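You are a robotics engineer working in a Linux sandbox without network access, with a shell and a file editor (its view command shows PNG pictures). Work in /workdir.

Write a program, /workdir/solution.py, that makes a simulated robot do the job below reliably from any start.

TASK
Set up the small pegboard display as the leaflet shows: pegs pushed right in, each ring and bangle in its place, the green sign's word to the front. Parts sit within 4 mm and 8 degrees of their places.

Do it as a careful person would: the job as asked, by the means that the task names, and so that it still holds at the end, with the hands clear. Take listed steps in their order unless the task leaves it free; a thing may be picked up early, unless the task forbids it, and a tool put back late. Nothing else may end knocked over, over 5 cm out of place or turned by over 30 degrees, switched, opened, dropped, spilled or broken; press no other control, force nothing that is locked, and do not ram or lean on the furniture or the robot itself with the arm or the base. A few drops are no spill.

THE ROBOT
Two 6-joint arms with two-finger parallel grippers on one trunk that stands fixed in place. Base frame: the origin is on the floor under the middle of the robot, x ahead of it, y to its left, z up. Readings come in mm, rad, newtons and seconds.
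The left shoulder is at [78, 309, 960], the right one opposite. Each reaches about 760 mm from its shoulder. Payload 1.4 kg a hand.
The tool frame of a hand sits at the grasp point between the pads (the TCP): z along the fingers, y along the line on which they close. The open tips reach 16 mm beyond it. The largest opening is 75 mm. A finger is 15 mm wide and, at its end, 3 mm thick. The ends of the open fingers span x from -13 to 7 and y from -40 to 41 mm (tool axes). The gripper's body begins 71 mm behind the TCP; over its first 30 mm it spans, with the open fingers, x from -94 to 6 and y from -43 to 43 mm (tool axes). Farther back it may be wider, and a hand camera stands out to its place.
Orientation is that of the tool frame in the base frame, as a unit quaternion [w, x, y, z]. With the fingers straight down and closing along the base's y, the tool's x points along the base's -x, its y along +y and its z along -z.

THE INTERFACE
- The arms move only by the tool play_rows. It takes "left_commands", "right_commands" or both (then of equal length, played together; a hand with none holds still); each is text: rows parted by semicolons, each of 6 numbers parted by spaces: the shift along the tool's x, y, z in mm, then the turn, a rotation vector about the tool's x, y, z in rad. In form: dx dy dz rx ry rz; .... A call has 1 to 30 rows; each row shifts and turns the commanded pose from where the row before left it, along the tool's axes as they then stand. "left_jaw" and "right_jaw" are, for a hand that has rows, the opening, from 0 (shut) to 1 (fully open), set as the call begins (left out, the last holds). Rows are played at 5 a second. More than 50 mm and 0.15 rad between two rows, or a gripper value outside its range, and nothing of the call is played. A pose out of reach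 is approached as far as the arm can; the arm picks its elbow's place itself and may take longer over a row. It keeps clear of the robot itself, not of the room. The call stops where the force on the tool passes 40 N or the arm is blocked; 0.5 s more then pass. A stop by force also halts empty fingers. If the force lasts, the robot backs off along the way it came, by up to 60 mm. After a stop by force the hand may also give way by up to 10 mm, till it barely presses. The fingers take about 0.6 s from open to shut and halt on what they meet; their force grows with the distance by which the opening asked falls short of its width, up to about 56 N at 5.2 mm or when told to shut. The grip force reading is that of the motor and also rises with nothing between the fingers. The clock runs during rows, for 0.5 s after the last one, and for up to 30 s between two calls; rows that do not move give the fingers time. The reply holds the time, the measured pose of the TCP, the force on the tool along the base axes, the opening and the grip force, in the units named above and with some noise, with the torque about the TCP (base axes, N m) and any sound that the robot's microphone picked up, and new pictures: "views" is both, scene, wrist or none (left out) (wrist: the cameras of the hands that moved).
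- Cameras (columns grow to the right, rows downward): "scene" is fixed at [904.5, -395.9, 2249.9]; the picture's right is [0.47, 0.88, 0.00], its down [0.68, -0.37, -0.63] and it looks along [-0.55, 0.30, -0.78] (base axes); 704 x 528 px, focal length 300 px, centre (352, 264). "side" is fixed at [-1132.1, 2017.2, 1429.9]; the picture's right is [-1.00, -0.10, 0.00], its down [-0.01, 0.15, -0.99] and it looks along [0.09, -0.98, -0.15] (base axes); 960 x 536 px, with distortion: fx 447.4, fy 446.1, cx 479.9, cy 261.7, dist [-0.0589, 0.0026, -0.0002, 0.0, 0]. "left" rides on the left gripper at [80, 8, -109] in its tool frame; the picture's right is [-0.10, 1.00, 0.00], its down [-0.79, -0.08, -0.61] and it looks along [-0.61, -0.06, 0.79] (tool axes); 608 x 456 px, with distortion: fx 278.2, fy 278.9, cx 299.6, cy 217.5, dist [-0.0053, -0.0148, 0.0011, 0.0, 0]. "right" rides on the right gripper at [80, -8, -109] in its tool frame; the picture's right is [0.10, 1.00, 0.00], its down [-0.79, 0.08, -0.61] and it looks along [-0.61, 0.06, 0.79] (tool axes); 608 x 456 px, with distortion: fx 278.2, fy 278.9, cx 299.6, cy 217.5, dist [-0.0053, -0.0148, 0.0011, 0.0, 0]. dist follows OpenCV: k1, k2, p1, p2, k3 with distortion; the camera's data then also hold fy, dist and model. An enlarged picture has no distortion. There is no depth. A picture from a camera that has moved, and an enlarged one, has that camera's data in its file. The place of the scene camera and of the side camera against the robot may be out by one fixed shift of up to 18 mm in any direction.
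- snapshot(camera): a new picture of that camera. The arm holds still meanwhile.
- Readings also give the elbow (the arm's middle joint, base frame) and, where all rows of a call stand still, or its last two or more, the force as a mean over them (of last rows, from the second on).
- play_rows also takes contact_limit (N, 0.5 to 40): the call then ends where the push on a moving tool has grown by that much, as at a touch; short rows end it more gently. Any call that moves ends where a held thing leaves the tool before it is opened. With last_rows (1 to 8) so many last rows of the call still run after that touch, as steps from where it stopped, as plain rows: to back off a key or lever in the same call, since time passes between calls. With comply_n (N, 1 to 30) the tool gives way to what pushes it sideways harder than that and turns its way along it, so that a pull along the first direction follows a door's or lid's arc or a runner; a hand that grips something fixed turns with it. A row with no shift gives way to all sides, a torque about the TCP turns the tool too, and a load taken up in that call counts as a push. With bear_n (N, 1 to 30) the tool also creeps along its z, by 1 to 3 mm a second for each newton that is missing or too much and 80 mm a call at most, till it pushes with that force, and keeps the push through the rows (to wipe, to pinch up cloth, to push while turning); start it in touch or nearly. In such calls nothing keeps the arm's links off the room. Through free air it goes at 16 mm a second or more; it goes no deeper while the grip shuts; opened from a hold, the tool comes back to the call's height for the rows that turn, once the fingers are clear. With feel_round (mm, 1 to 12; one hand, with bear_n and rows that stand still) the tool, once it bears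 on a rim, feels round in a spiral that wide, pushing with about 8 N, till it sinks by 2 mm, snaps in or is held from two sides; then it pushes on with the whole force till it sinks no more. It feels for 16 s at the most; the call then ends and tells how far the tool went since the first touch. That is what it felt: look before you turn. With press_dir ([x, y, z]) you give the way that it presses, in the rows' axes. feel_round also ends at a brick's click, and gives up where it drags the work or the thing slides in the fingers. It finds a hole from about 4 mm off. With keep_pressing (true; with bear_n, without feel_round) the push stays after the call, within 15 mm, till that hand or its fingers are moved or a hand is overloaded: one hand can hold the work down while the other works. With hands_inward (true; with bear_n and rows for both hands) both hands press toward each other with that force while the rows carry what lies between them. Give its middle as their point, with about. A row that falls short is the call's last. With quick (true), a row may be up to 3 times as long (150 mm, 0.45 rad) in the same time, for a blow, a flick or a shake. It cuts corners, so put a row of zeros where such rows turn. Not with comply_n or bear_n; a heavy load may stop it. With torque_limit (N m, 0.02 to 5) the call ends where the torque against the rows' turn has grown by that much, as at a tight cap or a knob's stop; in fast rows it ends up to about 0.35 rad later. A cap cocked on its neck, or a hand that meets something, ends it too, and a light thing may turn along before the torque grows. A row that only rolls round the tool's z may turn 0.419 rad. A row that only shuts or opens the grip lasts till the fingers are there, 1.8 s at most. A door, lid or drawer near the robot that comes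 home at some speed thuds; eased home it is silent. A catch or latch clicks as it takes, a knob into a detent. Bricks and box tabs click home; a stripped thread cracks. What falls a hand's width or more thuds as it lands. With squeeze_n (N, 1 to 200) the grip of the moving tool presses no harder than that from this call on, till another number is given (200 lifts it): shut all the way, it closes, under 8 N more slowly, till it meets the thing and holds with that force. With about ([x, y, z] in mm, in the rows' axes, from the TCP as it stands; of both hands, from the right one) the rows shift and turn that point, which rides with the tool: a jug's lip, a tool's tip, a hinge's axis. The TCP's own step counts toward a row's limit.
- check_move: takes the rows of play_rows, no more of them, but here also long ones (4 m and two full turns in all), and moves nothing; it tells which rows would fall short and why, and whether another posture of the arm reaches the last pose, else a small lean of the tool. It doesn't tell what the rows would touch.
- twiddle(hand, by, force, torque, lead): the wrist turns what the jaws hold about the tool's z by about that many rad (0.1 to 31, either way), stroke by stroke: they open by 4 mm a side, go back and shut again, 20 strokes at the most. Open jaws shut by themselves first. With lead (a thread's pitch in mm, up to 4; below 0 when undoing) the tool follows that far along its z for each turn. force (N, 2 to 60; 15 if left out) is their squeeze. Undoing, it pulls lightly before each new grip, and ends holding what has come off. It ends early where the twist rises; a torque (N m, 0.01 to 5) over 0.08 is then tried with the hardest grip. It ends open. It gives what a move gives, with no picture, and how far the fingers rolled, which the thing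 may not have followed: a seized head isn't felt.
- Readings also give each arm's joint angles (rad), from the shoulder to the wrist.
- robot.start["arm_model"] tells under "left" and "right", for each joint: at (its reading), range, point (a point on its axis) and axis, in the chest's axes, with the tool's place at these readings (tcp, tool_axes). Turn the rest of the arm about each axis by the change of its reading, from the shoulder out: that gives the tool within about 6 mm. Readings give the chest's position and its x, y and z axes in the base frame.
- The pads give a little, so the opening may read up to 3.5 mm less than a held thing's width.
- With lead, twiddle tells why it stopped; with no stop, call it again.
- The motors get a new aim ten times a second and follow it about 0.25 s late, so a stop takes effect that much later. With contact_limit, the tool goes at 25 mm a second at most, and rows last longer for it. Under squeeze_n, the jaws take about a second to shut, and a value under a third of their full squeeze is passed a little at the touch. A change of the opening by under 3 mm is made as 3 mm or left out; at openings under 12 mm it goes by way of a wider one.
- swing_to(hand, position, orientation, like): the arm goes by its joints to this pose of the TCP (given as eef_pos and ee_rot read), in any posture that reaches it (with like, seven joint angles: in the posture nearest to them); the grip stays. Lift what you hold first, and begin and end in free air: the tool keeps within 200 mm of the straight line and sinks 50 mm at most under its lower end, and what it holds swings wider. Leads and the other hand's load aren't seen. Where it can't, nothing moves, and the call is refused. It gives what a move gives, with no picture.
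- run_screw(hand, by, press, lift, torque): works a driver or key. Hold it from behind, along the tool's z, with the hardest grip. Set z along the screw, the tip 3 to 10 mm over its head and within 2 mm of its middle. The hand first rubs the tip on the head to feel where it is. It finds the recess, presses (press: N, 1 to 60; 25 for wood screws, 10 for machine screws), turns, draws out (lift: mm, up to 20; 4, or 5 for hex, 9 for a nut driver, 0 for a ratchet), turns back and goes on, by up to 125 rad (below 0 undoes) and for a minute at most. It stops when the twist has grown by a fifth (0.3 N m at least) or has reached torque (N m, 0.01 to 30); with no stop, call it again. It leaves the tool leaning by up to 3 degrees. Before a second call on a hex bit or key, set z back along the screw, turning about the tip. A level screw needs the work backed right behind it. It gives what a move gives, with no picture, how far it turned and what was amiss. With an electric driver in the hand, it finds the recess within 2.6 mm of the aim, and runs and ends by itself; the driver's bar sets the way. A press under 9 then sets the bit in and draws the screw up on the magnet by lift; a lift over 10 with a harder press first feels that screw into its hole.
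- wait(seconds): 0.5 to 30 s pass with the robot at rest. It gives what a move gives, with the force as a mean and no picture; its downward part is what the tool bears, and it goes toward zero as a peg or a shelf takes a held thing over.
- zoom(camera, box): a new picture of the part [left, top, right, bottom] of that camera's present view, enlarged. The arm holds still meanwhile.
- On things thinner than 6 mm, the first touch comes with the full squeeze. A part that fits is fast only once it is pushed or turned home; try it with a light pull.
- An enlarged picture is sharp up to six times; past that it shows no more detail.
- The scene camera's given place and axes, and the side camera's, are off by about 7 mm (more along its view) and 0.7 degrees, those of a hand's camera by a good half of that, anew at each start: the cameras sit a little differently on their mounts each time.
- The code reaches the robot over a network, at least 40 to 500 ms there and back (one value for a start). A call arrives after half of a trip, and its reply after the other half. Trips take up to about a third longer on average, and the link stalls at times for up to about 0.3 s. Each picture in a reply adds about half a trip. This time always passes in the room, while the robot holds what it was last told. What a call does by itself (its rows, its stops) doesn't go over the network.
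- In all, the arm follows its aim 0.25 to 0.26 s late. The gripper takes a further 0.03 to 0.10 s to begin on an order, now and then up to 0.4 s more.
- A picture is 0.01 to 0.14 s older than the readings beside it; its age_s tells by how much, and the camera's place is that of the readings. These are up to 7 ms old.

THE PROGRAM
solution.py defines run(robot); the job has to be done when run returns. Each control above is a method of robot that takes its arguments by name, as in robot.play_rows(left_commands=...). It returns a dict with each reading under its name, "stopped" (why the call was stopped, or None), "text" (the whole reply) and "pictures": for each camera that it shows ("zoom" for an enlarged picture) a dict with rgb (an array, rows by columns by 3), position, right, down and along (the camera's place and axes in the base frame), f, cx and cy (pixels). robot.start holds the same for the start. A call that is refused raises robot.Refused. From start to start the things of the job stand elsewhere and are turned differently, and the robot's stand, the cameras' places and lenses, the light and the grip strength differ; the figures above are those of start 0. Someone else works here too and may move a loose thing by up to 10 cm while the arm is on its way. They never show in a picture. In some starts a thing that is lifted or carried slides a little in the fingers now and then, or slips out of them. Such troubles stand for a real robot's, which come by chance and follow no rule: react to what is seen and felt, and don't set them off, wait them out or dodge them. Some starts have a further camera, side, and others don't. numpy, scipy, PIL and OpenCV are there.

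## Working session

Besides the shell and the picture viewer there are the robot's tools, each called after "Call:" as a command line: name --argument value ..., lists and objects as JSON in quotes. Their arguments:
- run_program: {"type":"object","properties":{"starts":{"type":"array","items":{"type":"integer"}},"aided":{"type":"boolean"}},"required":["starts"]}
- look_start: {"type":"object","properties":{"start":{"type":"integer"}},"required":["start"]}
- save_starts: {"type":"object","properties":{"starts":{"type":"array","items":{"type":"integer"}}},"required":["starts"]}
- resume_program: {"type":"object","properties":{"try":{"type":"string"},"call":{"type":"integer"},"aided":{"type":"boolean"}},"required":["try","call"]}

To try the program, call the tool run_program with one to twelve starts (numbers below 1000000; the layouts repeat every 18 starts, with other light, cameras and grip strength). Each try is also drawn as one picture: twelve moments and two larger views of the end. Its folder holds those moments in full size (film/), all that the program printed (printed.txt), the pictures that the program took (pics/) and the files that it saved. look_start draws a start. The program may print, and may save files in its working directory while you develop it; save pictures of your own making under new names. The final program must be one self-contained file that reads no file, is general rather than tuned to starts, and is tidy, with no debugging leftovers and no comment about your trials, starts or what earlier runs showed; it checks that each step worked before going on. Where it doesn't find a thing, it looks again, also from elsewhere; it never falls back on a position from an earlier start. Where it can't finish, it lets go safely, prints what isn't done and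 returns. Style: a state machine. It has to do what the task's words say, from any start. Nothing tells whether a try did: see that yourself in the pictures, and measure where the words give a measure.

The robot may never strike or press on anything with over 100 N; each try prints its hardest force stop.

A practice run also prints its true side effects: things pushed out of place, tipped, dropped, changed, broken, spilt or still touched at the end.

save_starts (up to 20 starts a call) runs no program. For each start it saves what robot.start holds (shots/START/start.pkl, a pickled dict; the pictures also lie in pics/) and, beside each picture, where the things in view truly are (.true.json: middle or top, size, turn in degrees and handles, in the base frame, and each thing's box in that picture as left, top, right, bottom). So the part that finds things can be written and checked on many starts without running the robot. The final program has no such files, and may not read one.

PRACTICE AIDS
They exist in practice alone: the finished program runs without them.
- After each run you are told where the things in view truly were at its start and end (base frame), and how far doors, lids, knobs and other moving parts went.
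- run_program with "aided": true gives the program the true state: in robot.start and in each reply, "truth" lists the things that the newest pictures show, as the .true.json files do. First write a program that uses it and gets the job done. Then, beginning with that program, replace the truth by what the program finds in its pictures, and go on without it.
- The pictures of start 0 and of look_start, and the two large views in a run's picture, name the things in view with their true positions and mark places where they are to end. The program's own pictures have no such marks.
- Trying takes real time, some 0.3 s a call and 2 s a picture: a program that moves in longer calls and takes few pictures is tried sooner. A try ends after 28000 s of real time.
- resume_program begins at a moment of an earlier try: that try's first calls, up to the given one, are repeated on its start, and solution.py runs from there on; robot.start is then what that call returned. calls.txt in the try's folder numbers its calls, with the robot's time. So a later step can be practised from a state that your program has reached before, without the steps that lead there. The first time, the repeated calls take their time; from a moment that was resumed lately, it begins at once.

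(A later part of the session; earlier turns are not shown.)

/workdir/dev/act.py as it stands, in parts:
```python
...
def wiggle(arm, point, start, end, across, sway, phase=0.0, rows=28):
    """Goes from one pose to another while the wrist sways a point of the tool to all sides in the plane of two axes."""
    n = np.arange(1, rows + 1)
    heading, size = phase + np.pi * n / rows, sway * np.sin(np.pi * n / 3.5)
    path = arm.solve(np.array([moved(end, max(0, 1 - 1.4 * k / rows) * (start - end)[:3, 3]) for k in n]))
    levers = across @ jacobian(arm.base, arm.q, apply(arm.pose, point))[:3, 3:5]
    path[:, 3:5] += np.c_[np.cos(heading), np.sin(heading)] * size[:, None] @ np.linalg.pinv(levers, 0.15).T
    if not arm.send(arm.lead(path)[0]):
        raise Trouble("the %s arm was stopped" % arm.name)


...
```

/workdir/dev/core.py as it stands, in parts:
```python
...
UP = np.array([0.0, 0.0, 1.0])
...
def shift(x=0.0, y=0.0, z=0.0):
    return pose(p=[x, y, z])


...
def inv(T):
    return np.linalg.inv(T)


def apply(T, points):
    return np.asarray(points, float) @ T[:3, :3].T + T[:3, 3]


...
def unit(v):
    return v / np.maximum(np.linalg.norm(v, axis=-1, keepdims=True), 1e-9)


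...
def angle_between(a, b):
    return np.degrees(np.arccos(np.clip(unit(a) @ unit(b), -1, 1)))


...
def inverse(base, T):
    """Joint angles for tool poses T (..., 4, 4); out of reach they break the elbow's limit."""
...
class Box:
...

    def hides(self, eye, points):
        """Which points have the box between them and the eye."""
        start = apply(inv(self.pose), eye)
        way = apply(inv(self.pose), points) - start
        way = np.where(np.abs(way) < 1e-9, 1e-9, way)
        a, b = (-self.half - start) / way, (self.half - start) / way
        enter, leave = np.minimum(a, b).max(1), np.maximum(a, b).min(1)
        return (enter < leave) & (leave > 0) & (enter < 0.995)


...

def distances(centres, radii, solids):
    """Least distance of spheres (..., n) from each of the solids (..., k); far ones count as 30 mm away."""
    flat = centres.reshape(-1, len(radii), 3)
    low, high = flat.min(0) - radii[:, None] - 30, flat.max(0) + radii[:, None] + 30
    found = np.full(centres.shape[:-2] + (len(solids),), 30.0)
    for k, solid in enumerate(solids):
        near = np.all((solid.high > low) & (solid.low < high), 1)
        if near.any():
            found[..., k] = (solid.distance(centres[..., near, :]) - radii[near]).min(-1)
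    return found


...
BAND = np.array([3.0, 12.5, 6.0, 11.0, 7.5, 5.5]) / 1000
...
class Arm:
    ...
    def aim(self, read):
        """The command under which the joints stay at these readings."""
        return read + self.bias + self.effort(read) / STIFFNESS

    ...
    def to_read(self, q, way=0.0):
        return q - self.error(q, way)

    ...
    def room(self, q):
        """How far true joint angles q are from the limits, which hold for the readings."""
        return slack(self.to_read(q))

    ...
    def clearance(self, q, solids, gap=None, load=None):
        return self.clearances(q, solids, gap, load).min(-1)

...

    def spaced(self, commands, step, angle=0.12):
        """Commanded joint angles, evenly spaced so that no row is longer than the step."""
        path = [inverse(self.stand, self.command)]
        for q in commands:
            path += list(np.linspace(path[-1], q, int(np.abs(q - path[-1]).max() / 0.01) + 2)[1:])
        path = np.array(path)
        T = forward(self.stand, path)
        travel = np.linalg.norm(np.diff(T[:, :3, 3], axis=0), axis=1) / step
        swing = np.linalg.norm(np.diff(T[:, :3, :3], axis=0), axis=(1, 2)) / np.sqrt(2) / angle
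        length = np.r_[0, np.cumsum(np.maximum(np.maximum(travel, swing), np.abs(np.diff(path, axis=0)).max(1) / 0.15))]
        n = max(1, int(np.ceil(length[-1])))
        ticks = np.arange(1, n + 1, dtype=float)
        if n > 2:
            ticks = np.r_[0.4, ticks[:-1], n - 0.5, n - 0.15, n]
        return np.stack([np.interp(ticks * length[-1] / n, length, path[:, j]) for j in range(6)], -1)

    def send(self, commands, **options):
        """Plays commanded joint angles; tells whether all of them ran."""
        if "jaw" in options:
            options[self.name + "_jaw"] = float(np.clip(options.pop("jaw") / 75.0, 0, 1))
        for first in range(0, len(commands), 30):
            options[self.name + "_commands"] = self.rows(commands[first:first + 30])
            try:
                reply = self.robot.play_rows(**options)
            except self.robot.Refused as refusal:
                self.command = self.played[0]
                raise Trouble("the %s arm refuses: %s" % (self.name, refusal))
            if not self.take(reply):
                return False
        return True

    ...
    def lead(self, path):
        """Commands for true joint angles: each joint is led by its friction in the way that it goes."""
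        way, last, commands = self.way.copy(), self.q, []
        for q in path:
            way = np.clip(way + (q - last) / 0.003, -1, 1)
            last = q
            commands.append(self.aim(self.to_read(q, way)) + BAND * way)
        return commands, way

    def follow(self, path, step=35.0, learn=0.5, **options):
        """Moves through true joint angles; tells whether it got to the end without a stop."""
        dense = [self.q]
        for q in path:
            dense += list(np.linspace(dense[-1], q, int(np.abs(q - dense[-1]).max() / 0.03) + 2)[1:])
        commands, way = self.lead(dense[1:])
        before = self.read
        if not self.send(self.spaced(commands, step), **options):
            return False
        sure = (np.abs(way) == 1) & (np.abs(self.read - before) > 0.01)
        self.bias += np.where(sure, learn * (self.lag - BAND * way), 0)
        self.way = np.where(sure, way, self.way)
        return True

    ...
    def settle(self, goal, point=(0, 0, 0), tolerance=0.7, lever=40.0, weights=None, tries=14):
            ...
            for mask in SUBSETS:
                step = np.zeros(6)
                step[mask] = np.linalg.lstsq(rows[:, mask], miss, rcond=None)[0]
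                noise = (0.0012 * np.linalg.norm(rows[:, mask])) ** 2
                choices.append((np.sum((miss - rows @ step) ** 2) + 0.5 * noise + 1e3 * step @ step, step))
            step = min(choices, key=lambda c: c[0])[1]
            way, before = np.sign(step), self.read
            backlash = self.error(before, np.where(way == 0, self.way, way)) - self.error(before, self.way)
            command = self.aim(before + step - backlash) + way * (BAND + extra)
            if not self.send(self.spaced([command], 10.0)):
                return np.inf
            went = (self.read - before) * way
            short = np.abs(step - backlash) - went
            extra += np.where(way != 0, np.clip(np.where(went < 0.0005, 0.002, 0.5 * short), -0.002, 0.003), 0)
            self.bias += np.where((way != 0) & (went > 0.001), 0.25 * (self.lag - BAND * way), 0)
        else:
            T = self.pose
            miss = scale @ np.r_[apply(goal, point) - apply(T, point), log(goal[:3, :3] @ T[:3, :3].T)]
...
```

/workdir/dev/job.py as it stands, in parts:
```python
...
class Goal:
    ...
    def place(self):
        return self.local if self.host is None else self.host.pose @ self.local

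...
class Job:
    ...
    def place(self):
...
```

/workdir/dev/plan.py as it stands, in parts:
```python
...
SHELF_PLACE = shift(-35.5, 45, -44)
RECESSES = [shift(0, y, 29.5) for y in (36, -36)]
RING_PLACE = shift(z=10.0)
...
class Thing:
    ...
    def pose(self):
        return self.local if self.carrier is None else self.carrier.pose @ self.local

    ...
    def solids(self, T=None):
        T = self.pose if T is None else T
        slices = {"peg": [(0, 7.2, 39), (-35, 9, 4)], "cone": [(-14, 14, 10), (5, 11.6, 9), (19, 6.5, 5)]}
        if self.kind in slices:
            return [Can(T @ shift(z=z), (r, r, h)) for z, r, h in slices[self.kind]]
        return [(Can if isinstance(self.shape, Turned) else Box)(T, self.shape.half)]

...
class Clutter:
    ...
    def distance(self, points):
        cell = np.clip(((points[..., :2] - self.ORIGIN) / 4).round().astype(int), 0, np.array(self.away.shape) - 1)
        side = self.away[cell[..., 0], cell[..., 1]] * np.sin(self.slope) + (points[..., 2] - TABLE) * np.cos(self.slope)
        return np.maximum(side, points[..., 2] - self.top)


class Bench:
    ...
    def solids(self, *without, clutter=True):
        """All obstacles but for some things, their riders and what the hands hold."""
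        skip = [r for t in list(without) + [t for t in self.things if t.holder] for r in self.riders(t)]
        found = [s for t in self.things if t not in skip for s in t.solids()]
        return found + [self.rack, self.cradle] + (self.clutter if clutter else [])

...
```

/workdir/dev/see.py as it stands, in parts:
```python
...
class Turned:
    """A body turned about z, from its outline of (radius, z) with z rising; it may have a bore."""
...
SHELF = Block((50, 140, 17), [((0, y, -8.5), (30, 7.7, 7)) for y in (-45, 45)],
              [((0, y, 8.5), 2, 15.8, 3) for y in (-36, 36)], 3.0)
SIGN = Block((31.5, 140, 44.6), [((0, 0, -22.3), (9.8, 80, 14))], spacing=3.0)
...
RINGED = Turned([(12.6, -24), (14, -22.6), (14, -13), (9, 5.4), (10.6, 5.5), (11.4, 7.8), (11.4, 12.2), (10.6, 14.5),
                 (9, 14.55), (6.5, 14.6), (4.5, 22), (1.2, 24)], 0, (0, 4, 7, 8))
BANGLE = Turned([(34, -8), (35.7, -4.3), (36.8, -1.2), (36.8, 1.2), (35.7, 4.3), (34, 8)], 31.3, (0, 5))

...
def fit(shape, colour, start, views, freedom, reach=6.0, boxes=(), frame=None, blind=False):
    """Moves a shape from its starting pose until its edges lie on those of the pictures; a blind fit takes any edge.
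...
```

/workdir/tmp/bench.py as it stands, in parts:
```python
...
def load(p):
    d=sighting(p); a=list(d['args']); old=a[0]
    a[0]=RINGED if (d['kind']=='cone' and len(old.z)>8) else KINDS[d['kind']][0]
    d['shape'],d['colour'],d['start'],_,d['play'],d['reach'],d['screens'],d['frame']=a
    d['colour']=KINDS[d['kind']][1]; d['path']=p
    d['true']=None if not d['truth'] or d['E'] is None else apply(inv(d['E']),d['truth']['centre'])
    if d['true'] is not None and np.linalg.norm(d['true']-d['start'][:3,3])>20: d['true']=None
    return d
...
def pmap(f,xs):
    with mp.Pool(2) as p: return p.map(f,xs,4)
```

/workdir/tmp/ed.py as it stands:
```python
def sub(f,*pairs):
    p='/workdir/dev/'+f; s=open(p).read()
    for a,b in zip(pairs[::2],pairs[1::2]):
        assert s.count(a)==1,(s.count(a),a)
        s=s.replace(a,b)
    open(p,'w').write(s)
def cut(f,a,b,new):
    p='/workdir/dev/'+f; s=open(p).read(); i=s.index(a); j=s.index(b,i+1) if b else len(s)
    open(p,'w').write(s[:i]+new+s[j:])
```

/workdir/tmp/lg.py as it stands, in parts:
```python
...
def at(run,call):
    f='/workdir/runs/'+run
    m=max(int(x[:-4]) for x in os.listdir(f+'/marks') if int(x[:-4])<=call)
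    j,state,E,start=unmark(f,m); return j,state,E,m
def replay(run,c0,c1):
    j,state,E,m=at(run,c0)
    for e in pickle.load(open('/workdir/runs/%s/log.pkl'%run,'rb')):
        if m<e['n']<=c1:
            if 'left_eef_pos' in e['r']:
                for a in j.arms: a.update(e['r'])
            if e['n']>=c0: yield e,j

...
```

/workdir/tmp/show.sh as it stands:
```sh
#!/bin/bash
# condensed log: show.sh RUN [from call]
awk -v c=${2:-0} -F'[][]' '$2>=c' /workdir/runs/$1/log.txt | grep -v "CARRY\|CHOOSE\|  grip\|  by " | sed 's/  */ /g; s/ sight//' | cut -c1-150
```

View /workdir/tmp/m.png

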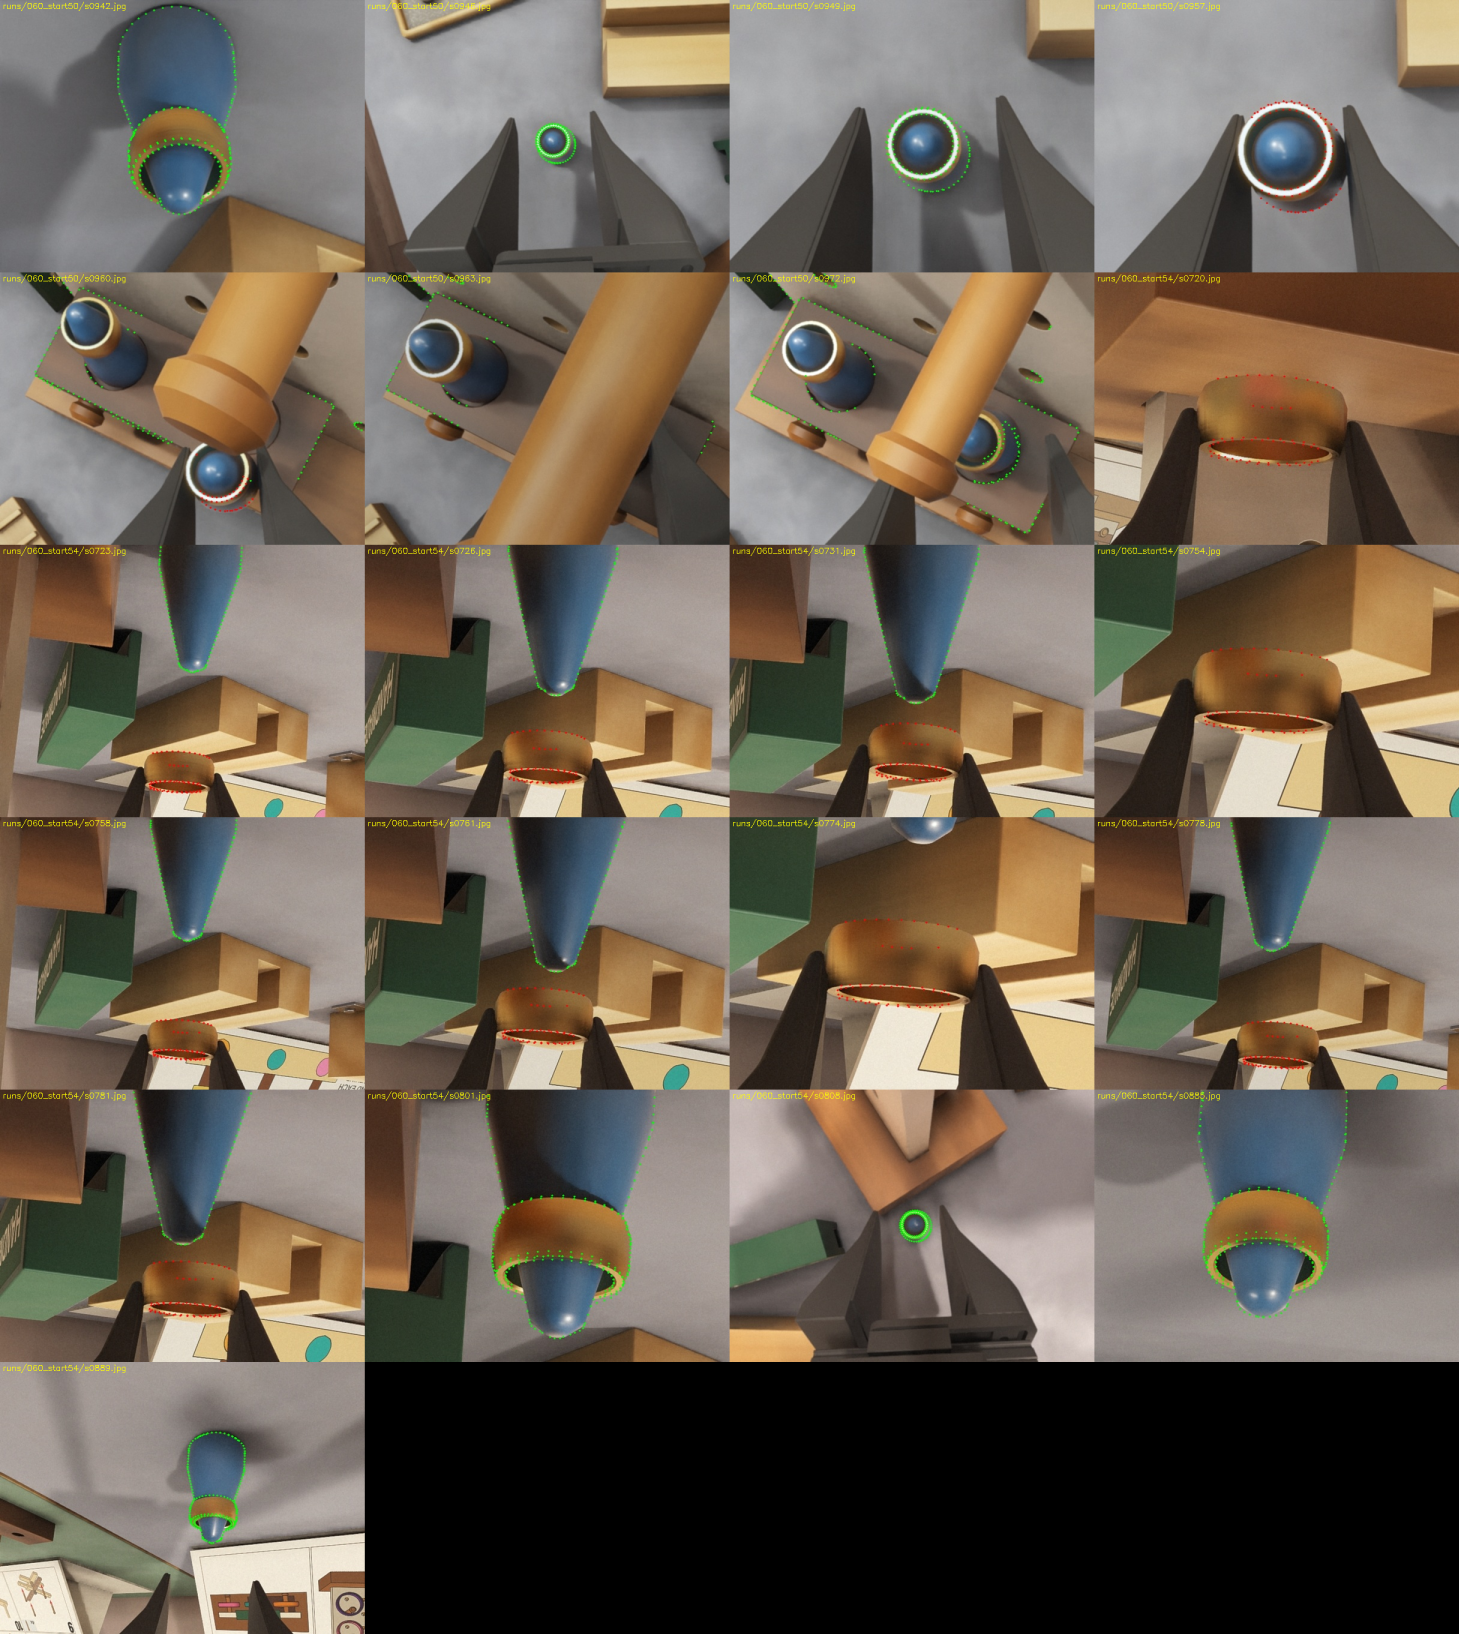

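```bash
cd /workdir/tmp && export OMP_NUM_THREADS=1 OPENBLAS_NUM_THREADS=1 && cat > t2.py <<'E'
from lg import *
np.set_printoptions(precision=1,suppress=True,linewidth=200)
run,c0,c1=sys.argv[1],int(sys.argv[2]),int(sys.argv[3])
last=None
for e,j in replay(run,c0,c1):
    k=[a for a in j.arms if a.name+'_commands' in e['kw']]
    if not k: continue
    a=k[0]; T=a.pose; r=e['r']
    print(e['n'],a.name,T[:3,3],'dq',None if last is None else (a.read-last)*1000,'F',a.force,'clear %.1f'%a.clearance(a.q,j.bench.solids(*j.bench.all('cone'))),'room %.2f'%a.room(a.q)); last=a.read
print(np.round(a.q,2).tolist())
E
python t2.py 060_start54 731 749; python t2.py 060_start54 761 769;  bash show.sh 060_start44 1060 | head -12 | cut -c1-100; python t2.py 060_start44 1066 1077
python - <<'E'
import pickle,numpy as np
for r in (44,45,50,51,54):
    l=pickle.load(open('/workdir/runs/060_start%d/log.pkl'%r,'rb')); d=[]
    for e in l[-400:]:
        t=e['r'].get('truth')
        if not t: continue
        s=[x for x in t if 'shelf' in x['name']]; c=[x for x in t if 'cone' in x['name'] and x['centre'][2]>800 and x['tilt']<6]
        d+=[x['centre'][2]-s[0]['centre'][2] for x in c if s and abs(x['centre'][2]-s[0]['centre'][2]-28)<2.5]
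    print(r,np.mean(d),c[0]['size'],s[0]['size'])
E
```

```text
732 right [496.2 169.4 810.3] dq None F [-6.1 -8.4 -0.8] clear 2.2 room 0.37
733 right [496.4 170.1 809.7] dq [-2.   1.   1.3 -5.3 -9.5  0.1] F [-6.2 -6.9  0.5] clear 2.0 room 0.37
734 right [497.2 170.2 809.7] dq [-0.5  1.4 -1.6 -1.8  1.6  5. ] F [-3.  -4.2 -0.1] clear 1.8 room 0.37
735 right [496.6 169.7 807.1] dq [-0.2  0.9  7.1 -5.3 -1.5 -0.7] F [ -9.1 -11.3   1.3] clear 1.5 room 0.37
736 right [497.2 171.2 807.4] dq [ 0.4  1.9 -1.8 -6.6 -1.4 -0.3] F [-0.6  0.5 -0.5] clear 2.3 room 0.37
737 right [497.2 170.2 807.3] dq [-1.1 -0.5 -0.5  4.6 -0.2  0.1] F [ 4.3  4.9 -2. ] clear 1.5 room 0.37
738 right [497.  170.2 807.2] dq [ 0.3  0.1  0.1  0.  -0.   0.1] F [ 4.2  4.9 -1.5] clear 1.6 room 0.37
739 right [494.7 169.2 805. ] dq [-0.1 -1.7  6.9  4.7 -6.9  0.3] F [-5.  -5.2 -0.4] clear 1.5 room 0.38
740 right [495.  169.7 804.7] dq [ 1.7  0.8  1.4 -5.1  5.8 -0.4] F [-4.1 -5.5 -0.8] clear 2.1 room 0.38
741 right [498.  172.1 809.5] dq [ -0.7  -1.4  -6.8 -10.    1.1  -6.1] F [-1.4 -1.3 -1.4] clear 2.6 room 0.37
742 right [497. 171. 808.] dq [-0.4  0.1  2.   5.  -1.4  2.2] F [-1.2 -0.6 -0.2] clear 2.1 room 0.37
743 right [495.1 168.4 805.9] dq [-0.8 -0.   0.  15.8 -2.  -0.1] F [-2.4 -2.3 -0.4] clear 1.0 room 0.37
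744 right [496.9 170.5 808.3] dq [  0.4  -0.3  -2.  -10.7   2.3   4.9] F [-4.9 -6.1  0.4] clear 1.8 room 0.37
745 right [498.8 172.8 803.5] dq [  2.   10.5   6.7 -31.1   7.4  -0.1] F [-5.6 -4.9  1.3] clear 3.0 room 0.38
746 right [499.4 173.1 804. ] dq [-1.  -0.1 -0.4 -2.7 -2.1 -0.7] F [1.8 2.7 2.5] clear 2.8 room 0.38
747 right [500.8 175.1 804.9] dq [  0.3   0.4   2.5 -15.4  -0.1  -0.2] F [0.  0.2 3.3] clear 3.6 room 0.38
748 right [501.5 174.9 804.7] dq [-1.6  0.5  0.5 -2.6 -2.4 -2.1] F [5.  4.4 2.9] clear 2.9 room 0.38
749 right [500.5 175.1 805.4] dq [ 1.6 -7.6 13.8 -8.9  0.4 -2.1] F [ 8.1 10.4  2. ] clear 3.5 room 0.40
[0.86, 1.18, 0.84, 0.34, 1.8, 0.27]
762 right [496.3 169.5 810.9] dq None F [-1.5 -0.4  1.8] clear 2.2 room 0.48
763 right [495.9 169.5 809.8] dq [-3.4  0.5  1.7 -0.5 -6.7  1.5] F [-0.3  0.   1.8] clear 1.9 room 0.48
764 right [495.8 168.1 804.8] dq [-1.7  7.6  1.4 -1.5 -1.9  0.4] F [-0.5  0.4  1.6] clear 0.8 room 0.49
765 right [496.  169.9 804.6] dq [  0.1  -0.8   7.3 -16.   -4.    6.7] F [-3.1 -4.3 -0.2] clear 1.5 room 0.49
766 right [494.4 169.3 803.9] dq [ 1.2 -0.4 -0.9  9.4 -0.3  0.3] F [ 3.3  5.  -0.9] clear 1.9 room 0.49
767 right [495.3 168.1 803.6] dq [-0.7  0.4  0.3  0.   5.6 -2.1] F [ 1.4  1.8 -1.1] clear 0.9 room 0.49
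768 right [494.3 168.8 801.5] dq [ -0.5  -0.8  11.  -12.6  -8.8   0.3] F [ 4.3  6.7 -2.2] clear 1.2 room 0.50
769 right [494.1 167.2 801.8] dq [-0.4 -3.   2.5  5.4  3.1 -3.7] F [ 6.4  7.9 -3. ] clear 0.4 room 0.51
[0.87, 1.13, 0.95, 0.28, 1.81, 0.26]
[1061] cone sup 1.00/0.97 n 75 d [-0.8 1. -0.1] [-0.1 0. -0. ] err [-0.9 1.9 0.1]
[1061] ring held sup 0.96/0.95 n 74 d [ 0.1 -0.1 -0.2] [ 0.1 0.1 -0. ] err [-1. -0.5 1.3]
[1072] settle 0.63 in 10
[1077] settle 5.63 in 4
[1077] TROUBLE the ring does not come to rest over its place ['place', 'lower']
[1077] RECOVER ring 1842s
[1082] ring held sup 0.93/0.93 n 74 d [-0.4 0.1 0.5] [ 0.2 0.3 -0.1] err [-0.3 0.4 1. ]
[1082] PLACE ring 1848s
[1085] cone sup 0.98/0.97 n 91 d [ 1.7 -0.3 -0.3] [ 0. -0. 0.] err [ 0.8 1.6 -0.2]
[1085] ring held sup 0.96/0.96 n 75 d [ 0.3 -0.1 -0.5] [ 0. 0.2 -0. ] err [ 0.2 -0.4 1.4]
[1088] cone sup 0.99/0.98 n 90 d [-0.1 -0.1 0. ] [0.1 0. 0. ] err [ 0.6 1.5 -0.2]
[1088] ring held sup 0.95/0.93 n 73 d [ 0.1 -0. -0.1] [-0.1 0.1 0.1] err [ 0.6 -0.5 1.3]
1066 right [244.3 182.6 805.7] dq None F [-3.1 -8.2  0.4] clear 27.2 room 0.82
1067 right [243.  183.4 806. ] dq [ 2.7  0.6 -2.7  1.8  0.1  1.6] F [ 2.8  6.7 -0.2] clear 26.6 room 0.81
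1068 right [244.  182.2 805.6] dq [ -0.7   0.3   0.2   2.9   6.1 -10.9] F [ 0.1  0.3 -0.6] clear 27.8 room 0.81
1069 right [242.9 183.  806. ] dq [ 0.4  0.7 -2.7  1.5 -8.9  2.2] F [-2.3 -6.  -0.1] clear 27.5 room 0.81
1070 right [245.1 182.5 806. ] dq [-2.9  0.1  0.4 -1.8  7.  -0.4] F [-3.6 -7.8  0.2] clear 28.5 room 0.81
1071 right [243.3 182.2 806.3] dq [ 1.5 -0.6 -1.5  6.3 -6.9  2.2] F [ 0.   0.6 -0.4] clear 28.1 room 0.81
1072 right [243.4 182.2 806.3] dq [-0.1  0.3 -0.3 -0.3 -0.1 -1.9] F [-0.3 -2.4  0.3] clear 28.3 room 0.81
1073 right [244.8 185.3 802.9] dq [  0.3   6.    6.5 -27.1   2.1   1.7] F [-0.5  0.3  4.5] clear 26.1 room 0.82
1074 right [243.3 185.7 802.9] dq [ 2.9 -0.3  0.3  0.5  0.1  0.4] F [-2.5 -6.4  2.2] clear 25.2 room 0.82
1075 right [244.3 185.6 802.8] dq [-1.5  0.5 -0.2 -1.3  1.3 -0.5] F [-1.7 -3.9  4.6] clear 25.7 room 0.82
1076 right [244.2 185.4 802.7] dq [-0.1  1.2 -2.   2.9 -1.1 -1.1] F [-2.5 -5.7  3.9] clear 25.8 room 0.81
1077 right [244.9 185.5 802.5] dq [-1.5  3.7 -6.6  5.4 -2.2 -4.4] F [-2.5 -5.3  4.1] clear 26.8 room 0.81
[1.19, 0.9, 1.26, 0.55, 1.5, -0.09]
44 28.744121715076073 [28.0, 28.0, 48.0] [140.0, 50.0, 17.0]
45 28.47761194029851 [28.0, 28.0, 48.0] [140.0, 50.0, 17.0]
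50 28.712041884816752 [28.0, 28.0, 48.0] [140.0, 50.0, 17.0]
51 28.69010989010989 [28.0, 28.0, 48.0] [140.0, 50.0, 17.0]
54 29.0 [28.0, 28.0, 48.0] [140.0, 50.0, 17.0]
```

```bash
cd /workdir/tmp && export OMP_NUM_THREADS=1 OPENBLAS_NUM_THREADS=1 && cat > b6.py <<'E'
from bench import *
fs=[p for c in('cone','ring','shelf','peg') for p in glob.glob('/workdir/runs/060*/sights/*_%s.pkl'%c)]
def one(p):
    d=load(p)
    if d['true'] is None: return None
    v=d['view']; ray=unit(d['true']-v.eye); dist=np.linalg.norm(d['true']-v.eye)
    f=fit(d['shape'],d['colour'],d['pose'],[v],(5,5,5,2,2,2),2.0,d['screens'],d['pose'])
    if f.seen<45: return None
    return d['kind']+('R' if d['shape'] is RINGED else ''),d['held'],dist,abs(ray@d['pose'][:3,2]),(f.pose[:3,3]-d['true'])@ray,(d['pose'][:3,3]-d['true'])@ray,f.merit,d['true'][2]>790
R=[r for r in pmap(one,fs) if r]
for k in('cone','coneR','ring','shelf','peg'):
  for h in(0,1):
   for hi in(0,1):
    for lo,up in((0,.5),(.5,.85),(.85,1.1)):
      a=np.array([r[2:7] for r in R if r[0]==k and r[1]==h and lo<=r[3]<up and r[7]==hi])
      if len(a)>2: print(k,'held'*h,'high'*hi,len(a),np.median(a,0).round(2),'sd',a[:,2:4].std(0).round(1))
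E
python b6.py
```

```text
cone   16 [156.21   0.44   2.47   2.26   0.97] sd [0.7 0.9]
cone   36 [170.5    0.67   1.13   1.13   0.97] sd [1.3 0.8]
cone held  8 [142.76   0.23   0.9    0.88   0.99] sd [0.5 0.5]
cone held high 11 [143.12   0.25   1.17   1.32   0.99] sd [0.9 0.8]
coneR   5 [158.11   0.47   3.33   1.55   0.86] sd [1.1 1.1]
coneR   14 [176.09   0.64   2.01   1.59   0.86] sd [1.  1.1]
coneR   20 [178.42   1.    -0.37  -0.43   0.69] sd [1.3 0.6]
coneR  high 6 [197.84   0.99  -0.37  -0.63   0.78] sd [1.8 1.1]
coneR held  5 [142.83   0.22   1.33   1.31   0.48] sd [0.7 0.4]
coneR held high 6 [142.72   0.18   1.46   1.37   0.56] sd [1.5 0.6]
coneR held high 24 [138.08   1.    -0.85  -1.25   0.76] sd [1.4 1.2]
ring   4 [158.43   0.39   1.59   2.27   0.94] sd [1.1 1.2]
ring   29 [176.74   0.68   0.72   0.45   0.96] sd [1. 1.]
ring held high 21 [145.98   0.24   1.     1.22   0.87] sd [1.2 1. ]
ring held high 29 [149.     0.55  -0.45  -0.42   0.95] sd [0.8 0.7]
shelf   12 [179.66   0.76   0.72   0.68   0.97] sd [0.7 0.5]
shelf   4 [162.82   0.93  -0.01   0.21   1.  ] sd [0.4 0.4]
shelf  high 5 [195.1    0.21   1.32   0.87   0.91] sd [1. 1.]
shelf  high 3 [236.78   0.6    0.54   0.7    0.91] sd [0.6 0.6]
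shelf  high 33 [185.61   0.97   0.82   0.58   0.91] sd [2.2 0.7]
shelf held high 24 [150.92   0.06   0.81   0.82   0.92] sd [0.9 0.9]
shelf held high 9 [117.61   0.59   0.49   0.45   0.97] sd [0.4 0.4]
peg   60 [170.41   0.32  -0.81  -0.69   0.95] sd [0.7 0.6]
peg   11 [143.37   0.59  -0.34   0.08   0.89] sd [0.6 0.4]
peg  high 19 [216.     0.44  -1.85  -0.73   0.86] sd [0.8 0.8]
peg  high 24 [216.68   0.74   1.44   1.02   0.89] sd [1.2 1. ]
peg held high 191 [152.66   0.38  -0.92  -0.88   0.93] sd [0.9 0.8]
peg held high 216 [165.58   0.7    1.11   1.03   0.92] sd [1.1 1. ]
```

```bash
cd /workdir/tmp && export OMP_NUM_THREADS=1 OPENBLAS_NUM_THREADS=1 && python - <<'E'
import pickle,numpy as np
for r,a,b,n in ((44,200,207,'pegboard'),(49,104,122,'cone')):
    for e in pickle.load(open('/workdir/runs/060_start%d/log.pkl'%r,'rb')):
        if a<=e['n']<=b and 'clock' in e['r']:
            x=e['r']; print(r,e['n'],x['clock'],x['left_eef_pos'],x['left_finger_gap'],len(e['kw'].get('left_commands','').split(';')),[(t['centre'],t['tilt']) for t in x.get('truth') or [] if n in t['name']],str(x['stopped'])[:40])
E
bash show.sh 060_start49 105 | head -24 | cut -c1-110
```

```text
44 200 394.1 [363.7, 368.4, 959.4] 50.3 7 [([355.0, 362.0, 866.0], 5)] None
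44 201 395.0 [363.4, 367.8, 957.7] 50.3 1 [([355.0, 362.0, 866.0], 5)] None
44 202 395.8 [362.3, 367.2, 957.2] 50.3 1 [([355.0, 362.0, 866.0], 5)] None
44 203 397.6 [362.5, 367.2, 957.3] 18.0 6 [([355.0, 362.0, 866.0], 5)] None
44 204 400.2 [370.4, 368.3, 1019.6] 0.0 9 [([366.0, 348.0, 866.0], 1)] stopped in row 9 (left hand): the held t
44 205 402.6 [382.5, 368.5, 1041.1] 0.0 9 [([366.0, 350.0, 866.0], 0)] None
44 206 405.5 [380.7, 355.2, 1052.6] 0.0 6 [([366.0, 351.0, 865.0], 0)] None
44 207 407.4 [379.7, 344.0, 1065.1] 0.0 6 [([366.0, 351.0, 865.0], 0)] None
49 104 204.2 [643.9, 45.3, 788.3] 34.3 1 [([648.0, 47.0, 764.0], 0), ([642.0, -184.0, 764.0], 0)] None
49 105 205.1 [644.0, 44.8, 788.5] 34.3 1 [([648.0, 47.0, 764.0], 0), ([642.0, -184.0, 764.0], 0)] None
49 106 205.9 [644.1, 45.2, 788.4] 34.3 1 [([648.0, 47.0, 764.0], 0), ([642.0, -184.0, 764.0], 0)] None
49 107 206.7 [643.9, 44.9, 788.1] 34.3 1 [([648.0, 47.0, 764.0], 0), ([642.0, -184.0, 764.0], 0)] None
49 108 207.5 [643.9, 45.0, 787.9] 34.3 1 [([648.0, 47.0, 764.0], 0), ([642.0, -184.0, 764.0], 0)] None
49 109 208.4 [643.5, 45.1, 784.8] 34.3 1 [([648.0, 47.0, 764.0], 0), ([642.0, -184.0, 764.0], 0)] None
49 110 210.2 [642.3, 45.7, 784.3] 21.0 6 [([649.0, 46.0, 766.0], 0), ([642.0, -184.0, 764.0], 0)] None
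49 111 211.3 [637.1, 48.0, 789.6] 21.0 2 [([643.0, 49.0, 771.0], 2), ([642.0, -184.0, 764.0], 0)] None
49 112 213.3 [642.1, 46.5, 838.2] 21.0 7 [([648.0, 47.0, 820.0], 1), ([642.0, -184.0, 764.0], 0)] None
49 113 214.7 [640.8, 47.1, 833.9] 21.0 4 [([647.0, 47.0, 816.0], 1), ([642.0, -184.0, 764.0], 0)] None
49 115 223.4 [414.5, 444.4, 944.7] 0.0 29 [([353.0, 396.0, 764.0], 0), ([642.0, -184.0, 764.0], 0)] stopped in row 22 (left hand): the held 
49 116 224.7 [414.1, 443.7, 941.9] 0.0 3 [([353.0, 396.0, 764.0], 0), ([642.0, -184.0, 764.0], 0)] None
49 117 227.5 [405.4, 446.1, 951.1] 0.0 6 [([353.0, 396.0, 764.0], 0), ([642.0, -184.0, 764.0], 0)] None
49 118 228.6 [395.4, 446.0, 965.5] 0.0 2 [([353.0, 396.0, 764.0], 0), ([642.0, -184.0, 764.0], 0)] None
49 119 234.6 [395.2, 484.1, 892.7] 0.0 26 [([353.0, 396.0, 764.0], 0), ([642.0, -184.0, 764.0], 0)] None
49 120 235.4 [395.4, 484.1, 892.6] 0.0 1 [([353.0, 396.0, 764.0], 0), ([642.0, -184.0, 764.0], 0)] None
49 121 236.6 [395.5, 483.3, 892.7] 0.0 3 [([353.0, 396.0, 764.0], 0), ([642.0, -184.0, 764.0], 0)] None
[109] settle 1.15 in 6
[114] cone held sup 0.99/0.99 n 82 d [-2.5 0.1 -1.9] [-0.2 -1.6 0.2] err [-0.2 -1.1 0.5]
[114] PLACE cone 474s
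[115] ! left stopped in row 22 (left hand): the held thing left the tool; the commanded pose is now the measur
[115] TROUBLE the left arm was held up on its way ['place', 'travel', 'go']
[115] RECOVER cone 482s
[116] SEARCH cone 482s
[125] PREPARE cone 499s
[125] PICK board 500s
[129] board sup 0.68/0.91 n 77 d [0.2 0.1 0.1] [-0.1 -0.1 -0.2] err [-0.9 0.5 0.9]
[132] board sup 0.53/0.95 n 55 d [ 0.2 0.2 -0.1] [ 0.1 -0. 0. ] err [-0.7 0.6 0.8]
[134] settle 0.55 in 1
[139] PLACE board 518s
[143] foot sup 0.99/0.99 n 201 d [-0.9 4.9 -0.4] [ 0.1 -0.1 0.2] err [ 0.6 3.1 -0.8]
[143] board held sup 0.96/0.95 n 364 d [ 0.7 0.1 -2. ] [-0.3 0.2 -0.2] err [-0.2 1.2 0.5]
[146] foot sup 0.88/1.00 n 219 d [ 0.3 -1.8 0.8] [ 0.2 -0.4 0.2] err [0.9 1.3 0. ]
[146] board held sup 0.95/0.94 n 442 d [-0.9 -1. 1. ] [ 0.3 -0.1 -0. ] err [ 0. 0.9 -0.3]
[149] settle 1.48 in 3
[151] foot sup 0.89/0.99 n 218 d [ 0.2 -0.2 0.1] [ 0.1 -0.1 0. ] err [1.1 1.1 0.1]
[151] board held sup 0.95/0.94 n 447 d [-0.5 0.6 0. ] [-0.1 0. 0.1] err [0.1 0.5 0. ]
[157] settle 1.12 in 5
[173] CHECK board 594s
[175] foot FAILED sup 0.25/0.38 n 158 d [-5.1 1.8 -0.3] [ 0.3 0.3 -3.3] err [ 8. -2. -0.1]
[175] TROUBLE the foot is not where it was ['check', 'observe']
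```

```bash
cd /workdir/tmp && export OMP_NUM_THREADS=1 OPENBLAS_NUM_THREADS=1 && cat > t3.py <<'E'
from lg import *
np.set_printoptions(precision=1,suppress=True,linewidth=200)
for r in (44,45,47,50,51,53,54):
    run='060_start%d'%r
    cs=[int(l[1:l.index(']')]) for l in open('/workdir/runs/%s/log.txt'%run) if '] CHECK peg' in l]
    for c in cs:
        j,state,E,m=at(run,c); place=j.step.place; arm=j.viewer.name
        j2=at(run,c+2)[0]; st=[s for s in j2.steps][j.steps.index(j.step)]; off=(inv(st.host.pose)@st.thing.pose-st.local)[0,3]
        out=[]
        for e,jj in replay(run,c-4,c):
            a=next(a for a in jj.arms if a.name==arm)
            if arm+'_commands' in e['kw']: out.append((e['n'],apply(inv(place)@a.pose,(5,0,16))+[0,0,39],a.force@place[:3,2]))
        k=int(np.argmax([o[1][2] for o in out]))
        print(r,c,'z %.0f'%(place[2,3]-757),'off %.1f'%off,'before',out[k-1][1],'at',out[k][1],'F %.1f'%out[k][2],'ang %.0f'%angle_between(a.pose[:3,2],place[:3,2]),'foot moved',(inv(j.bench.foot.pose)@j2.bench.foot.pose)[:2,3])
E
python t3.py
```

```text
44 364 z 54 off -4.6 before [ -0.6   0.4 -10.6] at [-6.4  4.3 -0. ] F -5.1 ang 54 foot moved [-0.1 -0.3]
44 443 z 54 off -0.8 before [  0.9  -0.6 -10.3] at [-0.9  4.1 -0.4] F -3.3 ang 54 foot moved [-0.5 -0. ]
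44 565 z 54 off -0.7 before [-0.5 -0.4 -9.5] at [ 0.9  2.9 -0.1] F -3.5 ang 54 foot moved [-0.1 -0.3]
44 632 z 99 off -4.2 before [  0.9   0.5 -10. ] at [-0.4 -4.8 -1.7] F -3.8 ang 22 foot moved [ 0.8 -1.6]
44 679 z 99 off -2.7 before [  0.1  -0.7 -10.5] at [-0.9 -4.   0.7] F -3.9 ang 21 foot moved [ 1.5 -0.9]
44 758 z 189 off -2.0 before [ -0.3   0.4 -10.4] at [-7.   3.5  4.4] F -3.7 ang 22 foot moved [-0.8  2.3]
44 825 z 189 off -0.1 before [  0.5   0.9 -10.7] at [-4.7  3.   3.2] F -6.8 ang 21 foot moved [-0.3  1.9]
44 886 z 189 off -0.1 before [ -0.8   0.3 -10.4] at [-3.9  3.   5.9] F -5.3 ang 21 foot moved [2.9 0.6]
45 216 z 55 off -0.7 before [  0.1   0.  -10. ] at [ 2.3 -0.6 -0.5] F -3.3 ang 43 foot moved [-1.1 -0.8]
45 275 z 55 off -0.5 before [ -0.2  -0.9 -10.7] at [ 2.2 -1.8 -0.3] F -1.5 ang 43 foot moved [-1.4 -1.1]
45 343 z 99 off -0.9 before [  0.4   0.2 -11. ] at [-1.3 -0.8  0.3] F -2.0 ang 22 foot moved [-1.3 -1.5]
45 424 z 189 off -0.0 before [  0.1   0.6 -10.2] at [-1.6  2.5  4.9] F -4.6 ang 22 foot moved [1.8 2.1]
45 489 z 189 off 0.2 before [  0.5  -0.  -10.8] at [0.2 2.2 3.7] F -6.5 ang 21 foot moved [0.9 1.9]
45 562 z 189 off -0.3 before [ -0.2   0.1 -10.3] at [-3.6 -1.6  2.9] F -3.2 ang 22 foot moved [-0.7 -2.1]
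47 206 z 54 off -0.8 before [  0.3  -0.4 -10.4] at [ 2.5 -2.   0.3] F -2.0 ang 43 foot moved [-0.5 -0.5]
47 275 z 54 off -3.6 before [ -0.5   0.2 -10.5] at [-0.5 -2.8 -1.8] F -3.7 ang 43 foot moved [-0.8 -1.6]
50 306 z 54 off -0.6 before [-0.5 -0.  -9.8] at [ 1.4  4.1 -0.6] F -5.2 ang 54 foot moved [0.3 0.3]
50 367 z 54 off -0.8 before [-0.9 -0.4 -9.9] at [ 3.8 -1.9 -0.8] F -2.6 ang 54 foot moved [-0.2 -0.4]
50 454 z 98 off -0.6 before [  0.2  -1.1 -10.1] at [-1.6  3.1  1.5] F -4.7 ang 43 foot moved [1.  0.2]
50 557 z 189 off -0.0 before [ -0.2   0.  -10.2] at [-4.9  3.3  4. ] F -4.7 ang 21 foot moved [0.1 3.1]
50 671 z 188 off 0.0 before [  0.8   0.5 -10.7] at [-1.9  2.9  3.7] F -6.4 ang 22 foot moved [0.8 2.8]
50 739 z 189 off 0.1 before [ -0.2   0.1 -10.3] at [-0.1 -2.   2.1] F -3.5 ang 21 foot moved [ 0.2 -1.5]
51 228 z 53 off -1.0 before [-0.6  0.8 -9.8] at [ 3.5  2.7 -0.4] F -4.1 ang 44 foot moved [-0.1  0.5]
51 299 z 53 off -0.5 before [ 0.6  0.4 -9.9] at [-0.8 -3.1 -0.2] F -3.5 ang 42 foot moved [-0.6 -1.3]
51 381 z 98 off -0.3 before [ 0.8  0.2 -9.8] at [-2.6 -3.   0.3] F -3.4 ang 21 foot moved [-1.4 -3.1]
51 469 z 188 off -0.3 before [ -0.2  -0.7 -10.1] at [-4.1  5.1  3.6] F -6.2 ang 21 foot moved [1.  2.2]
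51 537 z 188 off -0.3 before [ -0.    0.7 -10.2] at [-3.   3.4  3.9] F -6.2 ang 21 foot moved [2.  1.4]
51 616 z 188 off 0.1 before [ -0.2  -0.5 -10.9] at [-4.8 -3.   1.7] F -2.7 ang 22 foot moved [-1.5 -3.1]
53 332 z 54 off -0.9 before [ 0.   0.8 -9.7] at [ 0.6 -1.3 -0.9] F -2.5 ang 53 foot moved [-0.9 -0.4]
53 421 z 54 off -0.7 before [ -0.2  -0.5 -10.3] at [ 2.2 -1.  -0.6] F -1.5 ang 41 foot moved [-0.4 -0.4]
53 498 z 100 off -0.6 before [  0.   -0.3 -11.1] at [-0.6 -2.1 -0.5] F -0.8 ang 32 foot moved [-1.4 -0.2]
54 273 z 54 off -0.8 before [  0.2   0.6 -10.4] at [ 1.1 -0.6 -0.2] F -2.2 ang 43 foot moved [-1.4 -1.1]
54 354 z 54 off -0.5 before [-1.   0.2 -9.9] at [ 1.5 -1.  -0.7] F -1.4 ang 44 foot moved [-2.  -1.1]
54 425 z 99 off -0.1 before [ -0.5  -0.6 -10.1] at [-1.  -2.8 -0.3] F -2.3 ang 33 foot moved [-1.6 -1.3]
54 492 z 189 off -0.4 before [ -0.4   0.1 -11.1] at [-1.  -1.7  2.7] F -3.7 ang 22 foot moved [ 1.4 -0.2]
54 555 z 189 off 0.2 before [ -0.4  -0.8 -10.2] at [-2.5 -3.3  1.3] F -3.1 ang 21 foot moved [-1.5 -1.9]
54 656 z 189 off 0.3 before [ 0.1  0.7 -9.1] at [-3.7 -2.1  0.5] F -2.4 ang 22 foot moved [-0.3 -1.5]
```

```bash
cd /workdir/tmp
python - <<'E'
from ed import *
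cut('core.py','''    def hides(self, eye, points):''','def distances(','''    def crossing(self, eye, points):
        """Where the lines from the eye (0) to the points (1) enter and leave the box."""
        start = apply(inv(self.pose), eye)
        way = apply(inv(self.pose), points) - start
        way = np.where(np.abs(way) < 1e-9, 1e-9, way)
        a, b = (-self.half - start) / way, (self.half - start) / way
        return np.maximum(np.minimum(a, b).max(1), 0), np.minimum(np.maximum(a, b).min(1), 0.995)

    def hides(self, eye, points):
        """Which points have the solid between them and the eye."""
        return np.less(*self.crossing(eye, points))


class Can(Box):
    """A cylinder about z, which may have a bore."""
    bore = -np.inf

    def bored(self, radius):
        self.bore = radius
        return self

    def beyond(self, local):
        r = np.hypot(local[..., 0], local[..., 1])
        return np.stack([np.maximum(r - self.half[0], self.bore - r), np.abs(local[..., 2]) - self.half[2]], -1)

    def hides(self, eye, points):
        hit = super().hides(eye, points)
        if hit.any():
            along = np.linspace(*self.crossing(eye, points[hit]), 24)[..., None]
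            hit[hit] = (self.distance(eye + along * (points[hit] - eye)) < 0).any(0)
        return hit


''')
sub('core.py','''    def spaced(self, commands, step, angle=0.12):
        """Commanded joint angles, evenly spaced so that no row is longer than the step."""
        path = [inverse(self.stand, self.command)]
''','''    def spaced(self, commands, step, start=None):
        """Commanded joint angles, evenly spaced so that no row is longer than the step."""
        path = [inverse(self.stand, self.command) if start is None else start]
''','np.sqrt(2) / angle\n','np.sqrt(2) / 0.12\n',
'''    def send(self, commands, **options):''','''    def primed(self, commands, step):
        """Like spaced, but the first command, which takes up the slack of the joints, gets rows of its own."""
        return np.vstack([self.spaced(commands[:1], 20.0), self.spaced(commands, step, commands[0])])

    def send(self, commands, **options):''',
'''        """Commands for true joint angles: each joint is led by its friction in the way that it goes."""''',
'''        """Commands for the start and the end of each step of a path: each joint is led in the way that it goes."""''',
'''            last = q
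            commands.append(self.aim(self.to_read(q, way)) + BAND * way)
''','''            commands += [self.aim(self.to_read(end, way)) + BAND * way for end in (last, q)]
            last = q
''','if not self.send(self.spaced(commands, step), **options):','if not self.send(self.primed(commands, step), **options):',
'''            command = self.aim(before + step - backlash) + way * (BAND + extra)
            if not self.send(self.spaced([command], 10.0)):''','''            commands = [self.aim(before + part - backlash) + way * (BAND + extra) for part in (0, step)]
            if not self.send(self.primed(commands, 10.0)):''')
sub('act.py','if not arm.send(arm.lead(path)[0]):','if not arm.send(arm.lead(path)[0][1::2]):')
sub('see.py','BANGLE = Turned([(34, -8), (35.7, -4.3), (36.8, -1.2), (36.8, 1.2), (35.7, 4.3), (34, 8)], 31.3, (0, 5))',
'BANGLE = Turned([(34.45, -8), (36.15, -4.3), (37.25, -1.2), (37.25, 1.2), (36.15, 4.3), (34.45, 8)], 31.65, (0, 5))',
'2, 15.8, 3) for y','2, 15.8, 4) for y')
sub('plan.py','shift(0, y, 29.5)','shift(0, y, 28.5)')
E
grep -n "spaced(" ../dev/*.py | grep -v "def "
cat > b7.py <<'E'
from bench import *
fs=glob.glob('/workdir/runs/060*/sights/*_cone.pkl')
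def shapes(rb,rt,zt,zc):
    return Turned([(rb-1.4,-24),(rb,-22.6),(rb,zc),(rt,zt-2),(1.2,zt)],0,(0,))
M=[(14,4.5,24,-13),(13.8,4.4,24,-13),(13.8,4.4,23.5,-13),(13.8,4.2,23.5,-13),(14,4.3,23.5,-14),(13.8,4.4,23,-13),(13.8,4.5,23.5,-14),(13.6,4.4,23.5,-13)]
S=[shapes(*m) for m in M]
def one(p):
    d=load(p)
    if d['true'] is None or d['shape'] is RINGED: return None
    v=d['view']; ray=unit(d['true']-v.eye); out=[]
    if abs(ray@d['pose'][:3,2])>.85: return None
    for s in S:
        f=fit(s,d['colour'],d['pose'],[v],(5,5,5,1,1,1),2.0,d['screens'],d['pose'])
        e=f.pose[:3,3]-d['true']; up=unit(np.cross(np.cross(ray,UP),ray)); out.append((e@ray,e@up,f.merit))
    return abs(ray@d['pose'][:3,2]),d['held'],out
R=[r for r in pmap(one,fs) if r]
for k,m in enumerate(M):
    print(m,*[np.mean([r[2][k] for r in R if r[1]==h and lo<=r[0]<up],0).round(2) for h,lo,up in((0,0,.5),(0,.5,.85),(1,0,.85))])
E
export OMP_NUM_THREADS=1 OPENBLAS_NUM_THREADS=1; python b7.py
```

```text
../dev/act.py:152:    if not arm.send(arm.spaced([arm.aim(arm.to_read(arm.solve(goal)))], step)):
../dev/core.py:459:        return np.vstack([self.spaced(commands[:1], 20.0), self.spaced(commands, step, commands[0])])
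../dev/core.py:552:        return self.send(list(self.spaced([self.aim(self.read)], 10.0)) + [self.aim(self.read)] * rows, **options)
(14, 4.5, 24, -13) [2.27 1.09 0.93] [1.17 1.02 0.96] [0.97 0.78 0.98]
(13.8, 4.4, 24, -13) [0.33 0.89 0.96] [-0.65  0.97  0.96] [0.61 0.77 0.98]
(13.8, 4.4, 23.5, -13) [0.09 1.29 0.95] [-1.16  1.2   0.96] [-0.69  1.01  0.99]
(13.8, 4.2, 23.5, -13) [-0.67  1.28  0.94] [-1.48  1.35  0.95] [-0.8   1.07  0.98]
(14, 4.3, 23.5, -14) [0.17 1.38 0.94] [-0.22  1.5   0.94] [-0.35  1.09  0.97]
(13.8, 4.4, 23, -13) [-0.12  1.64  0.94] [-1.66  1.44  0.95] [-2.03  1.27  0.98]
(13.8, 4.5, 23.5, -14) [-0.36  1.27  0.94] [-1.67  1.23  0.95] [-0.66  1.01  0.98]
(13.6, 4.4, 23.5, -13) [-1.33  1.11  0.96] [-2.75  1.08  0.96] [-1.03  0.98  0.98]
```

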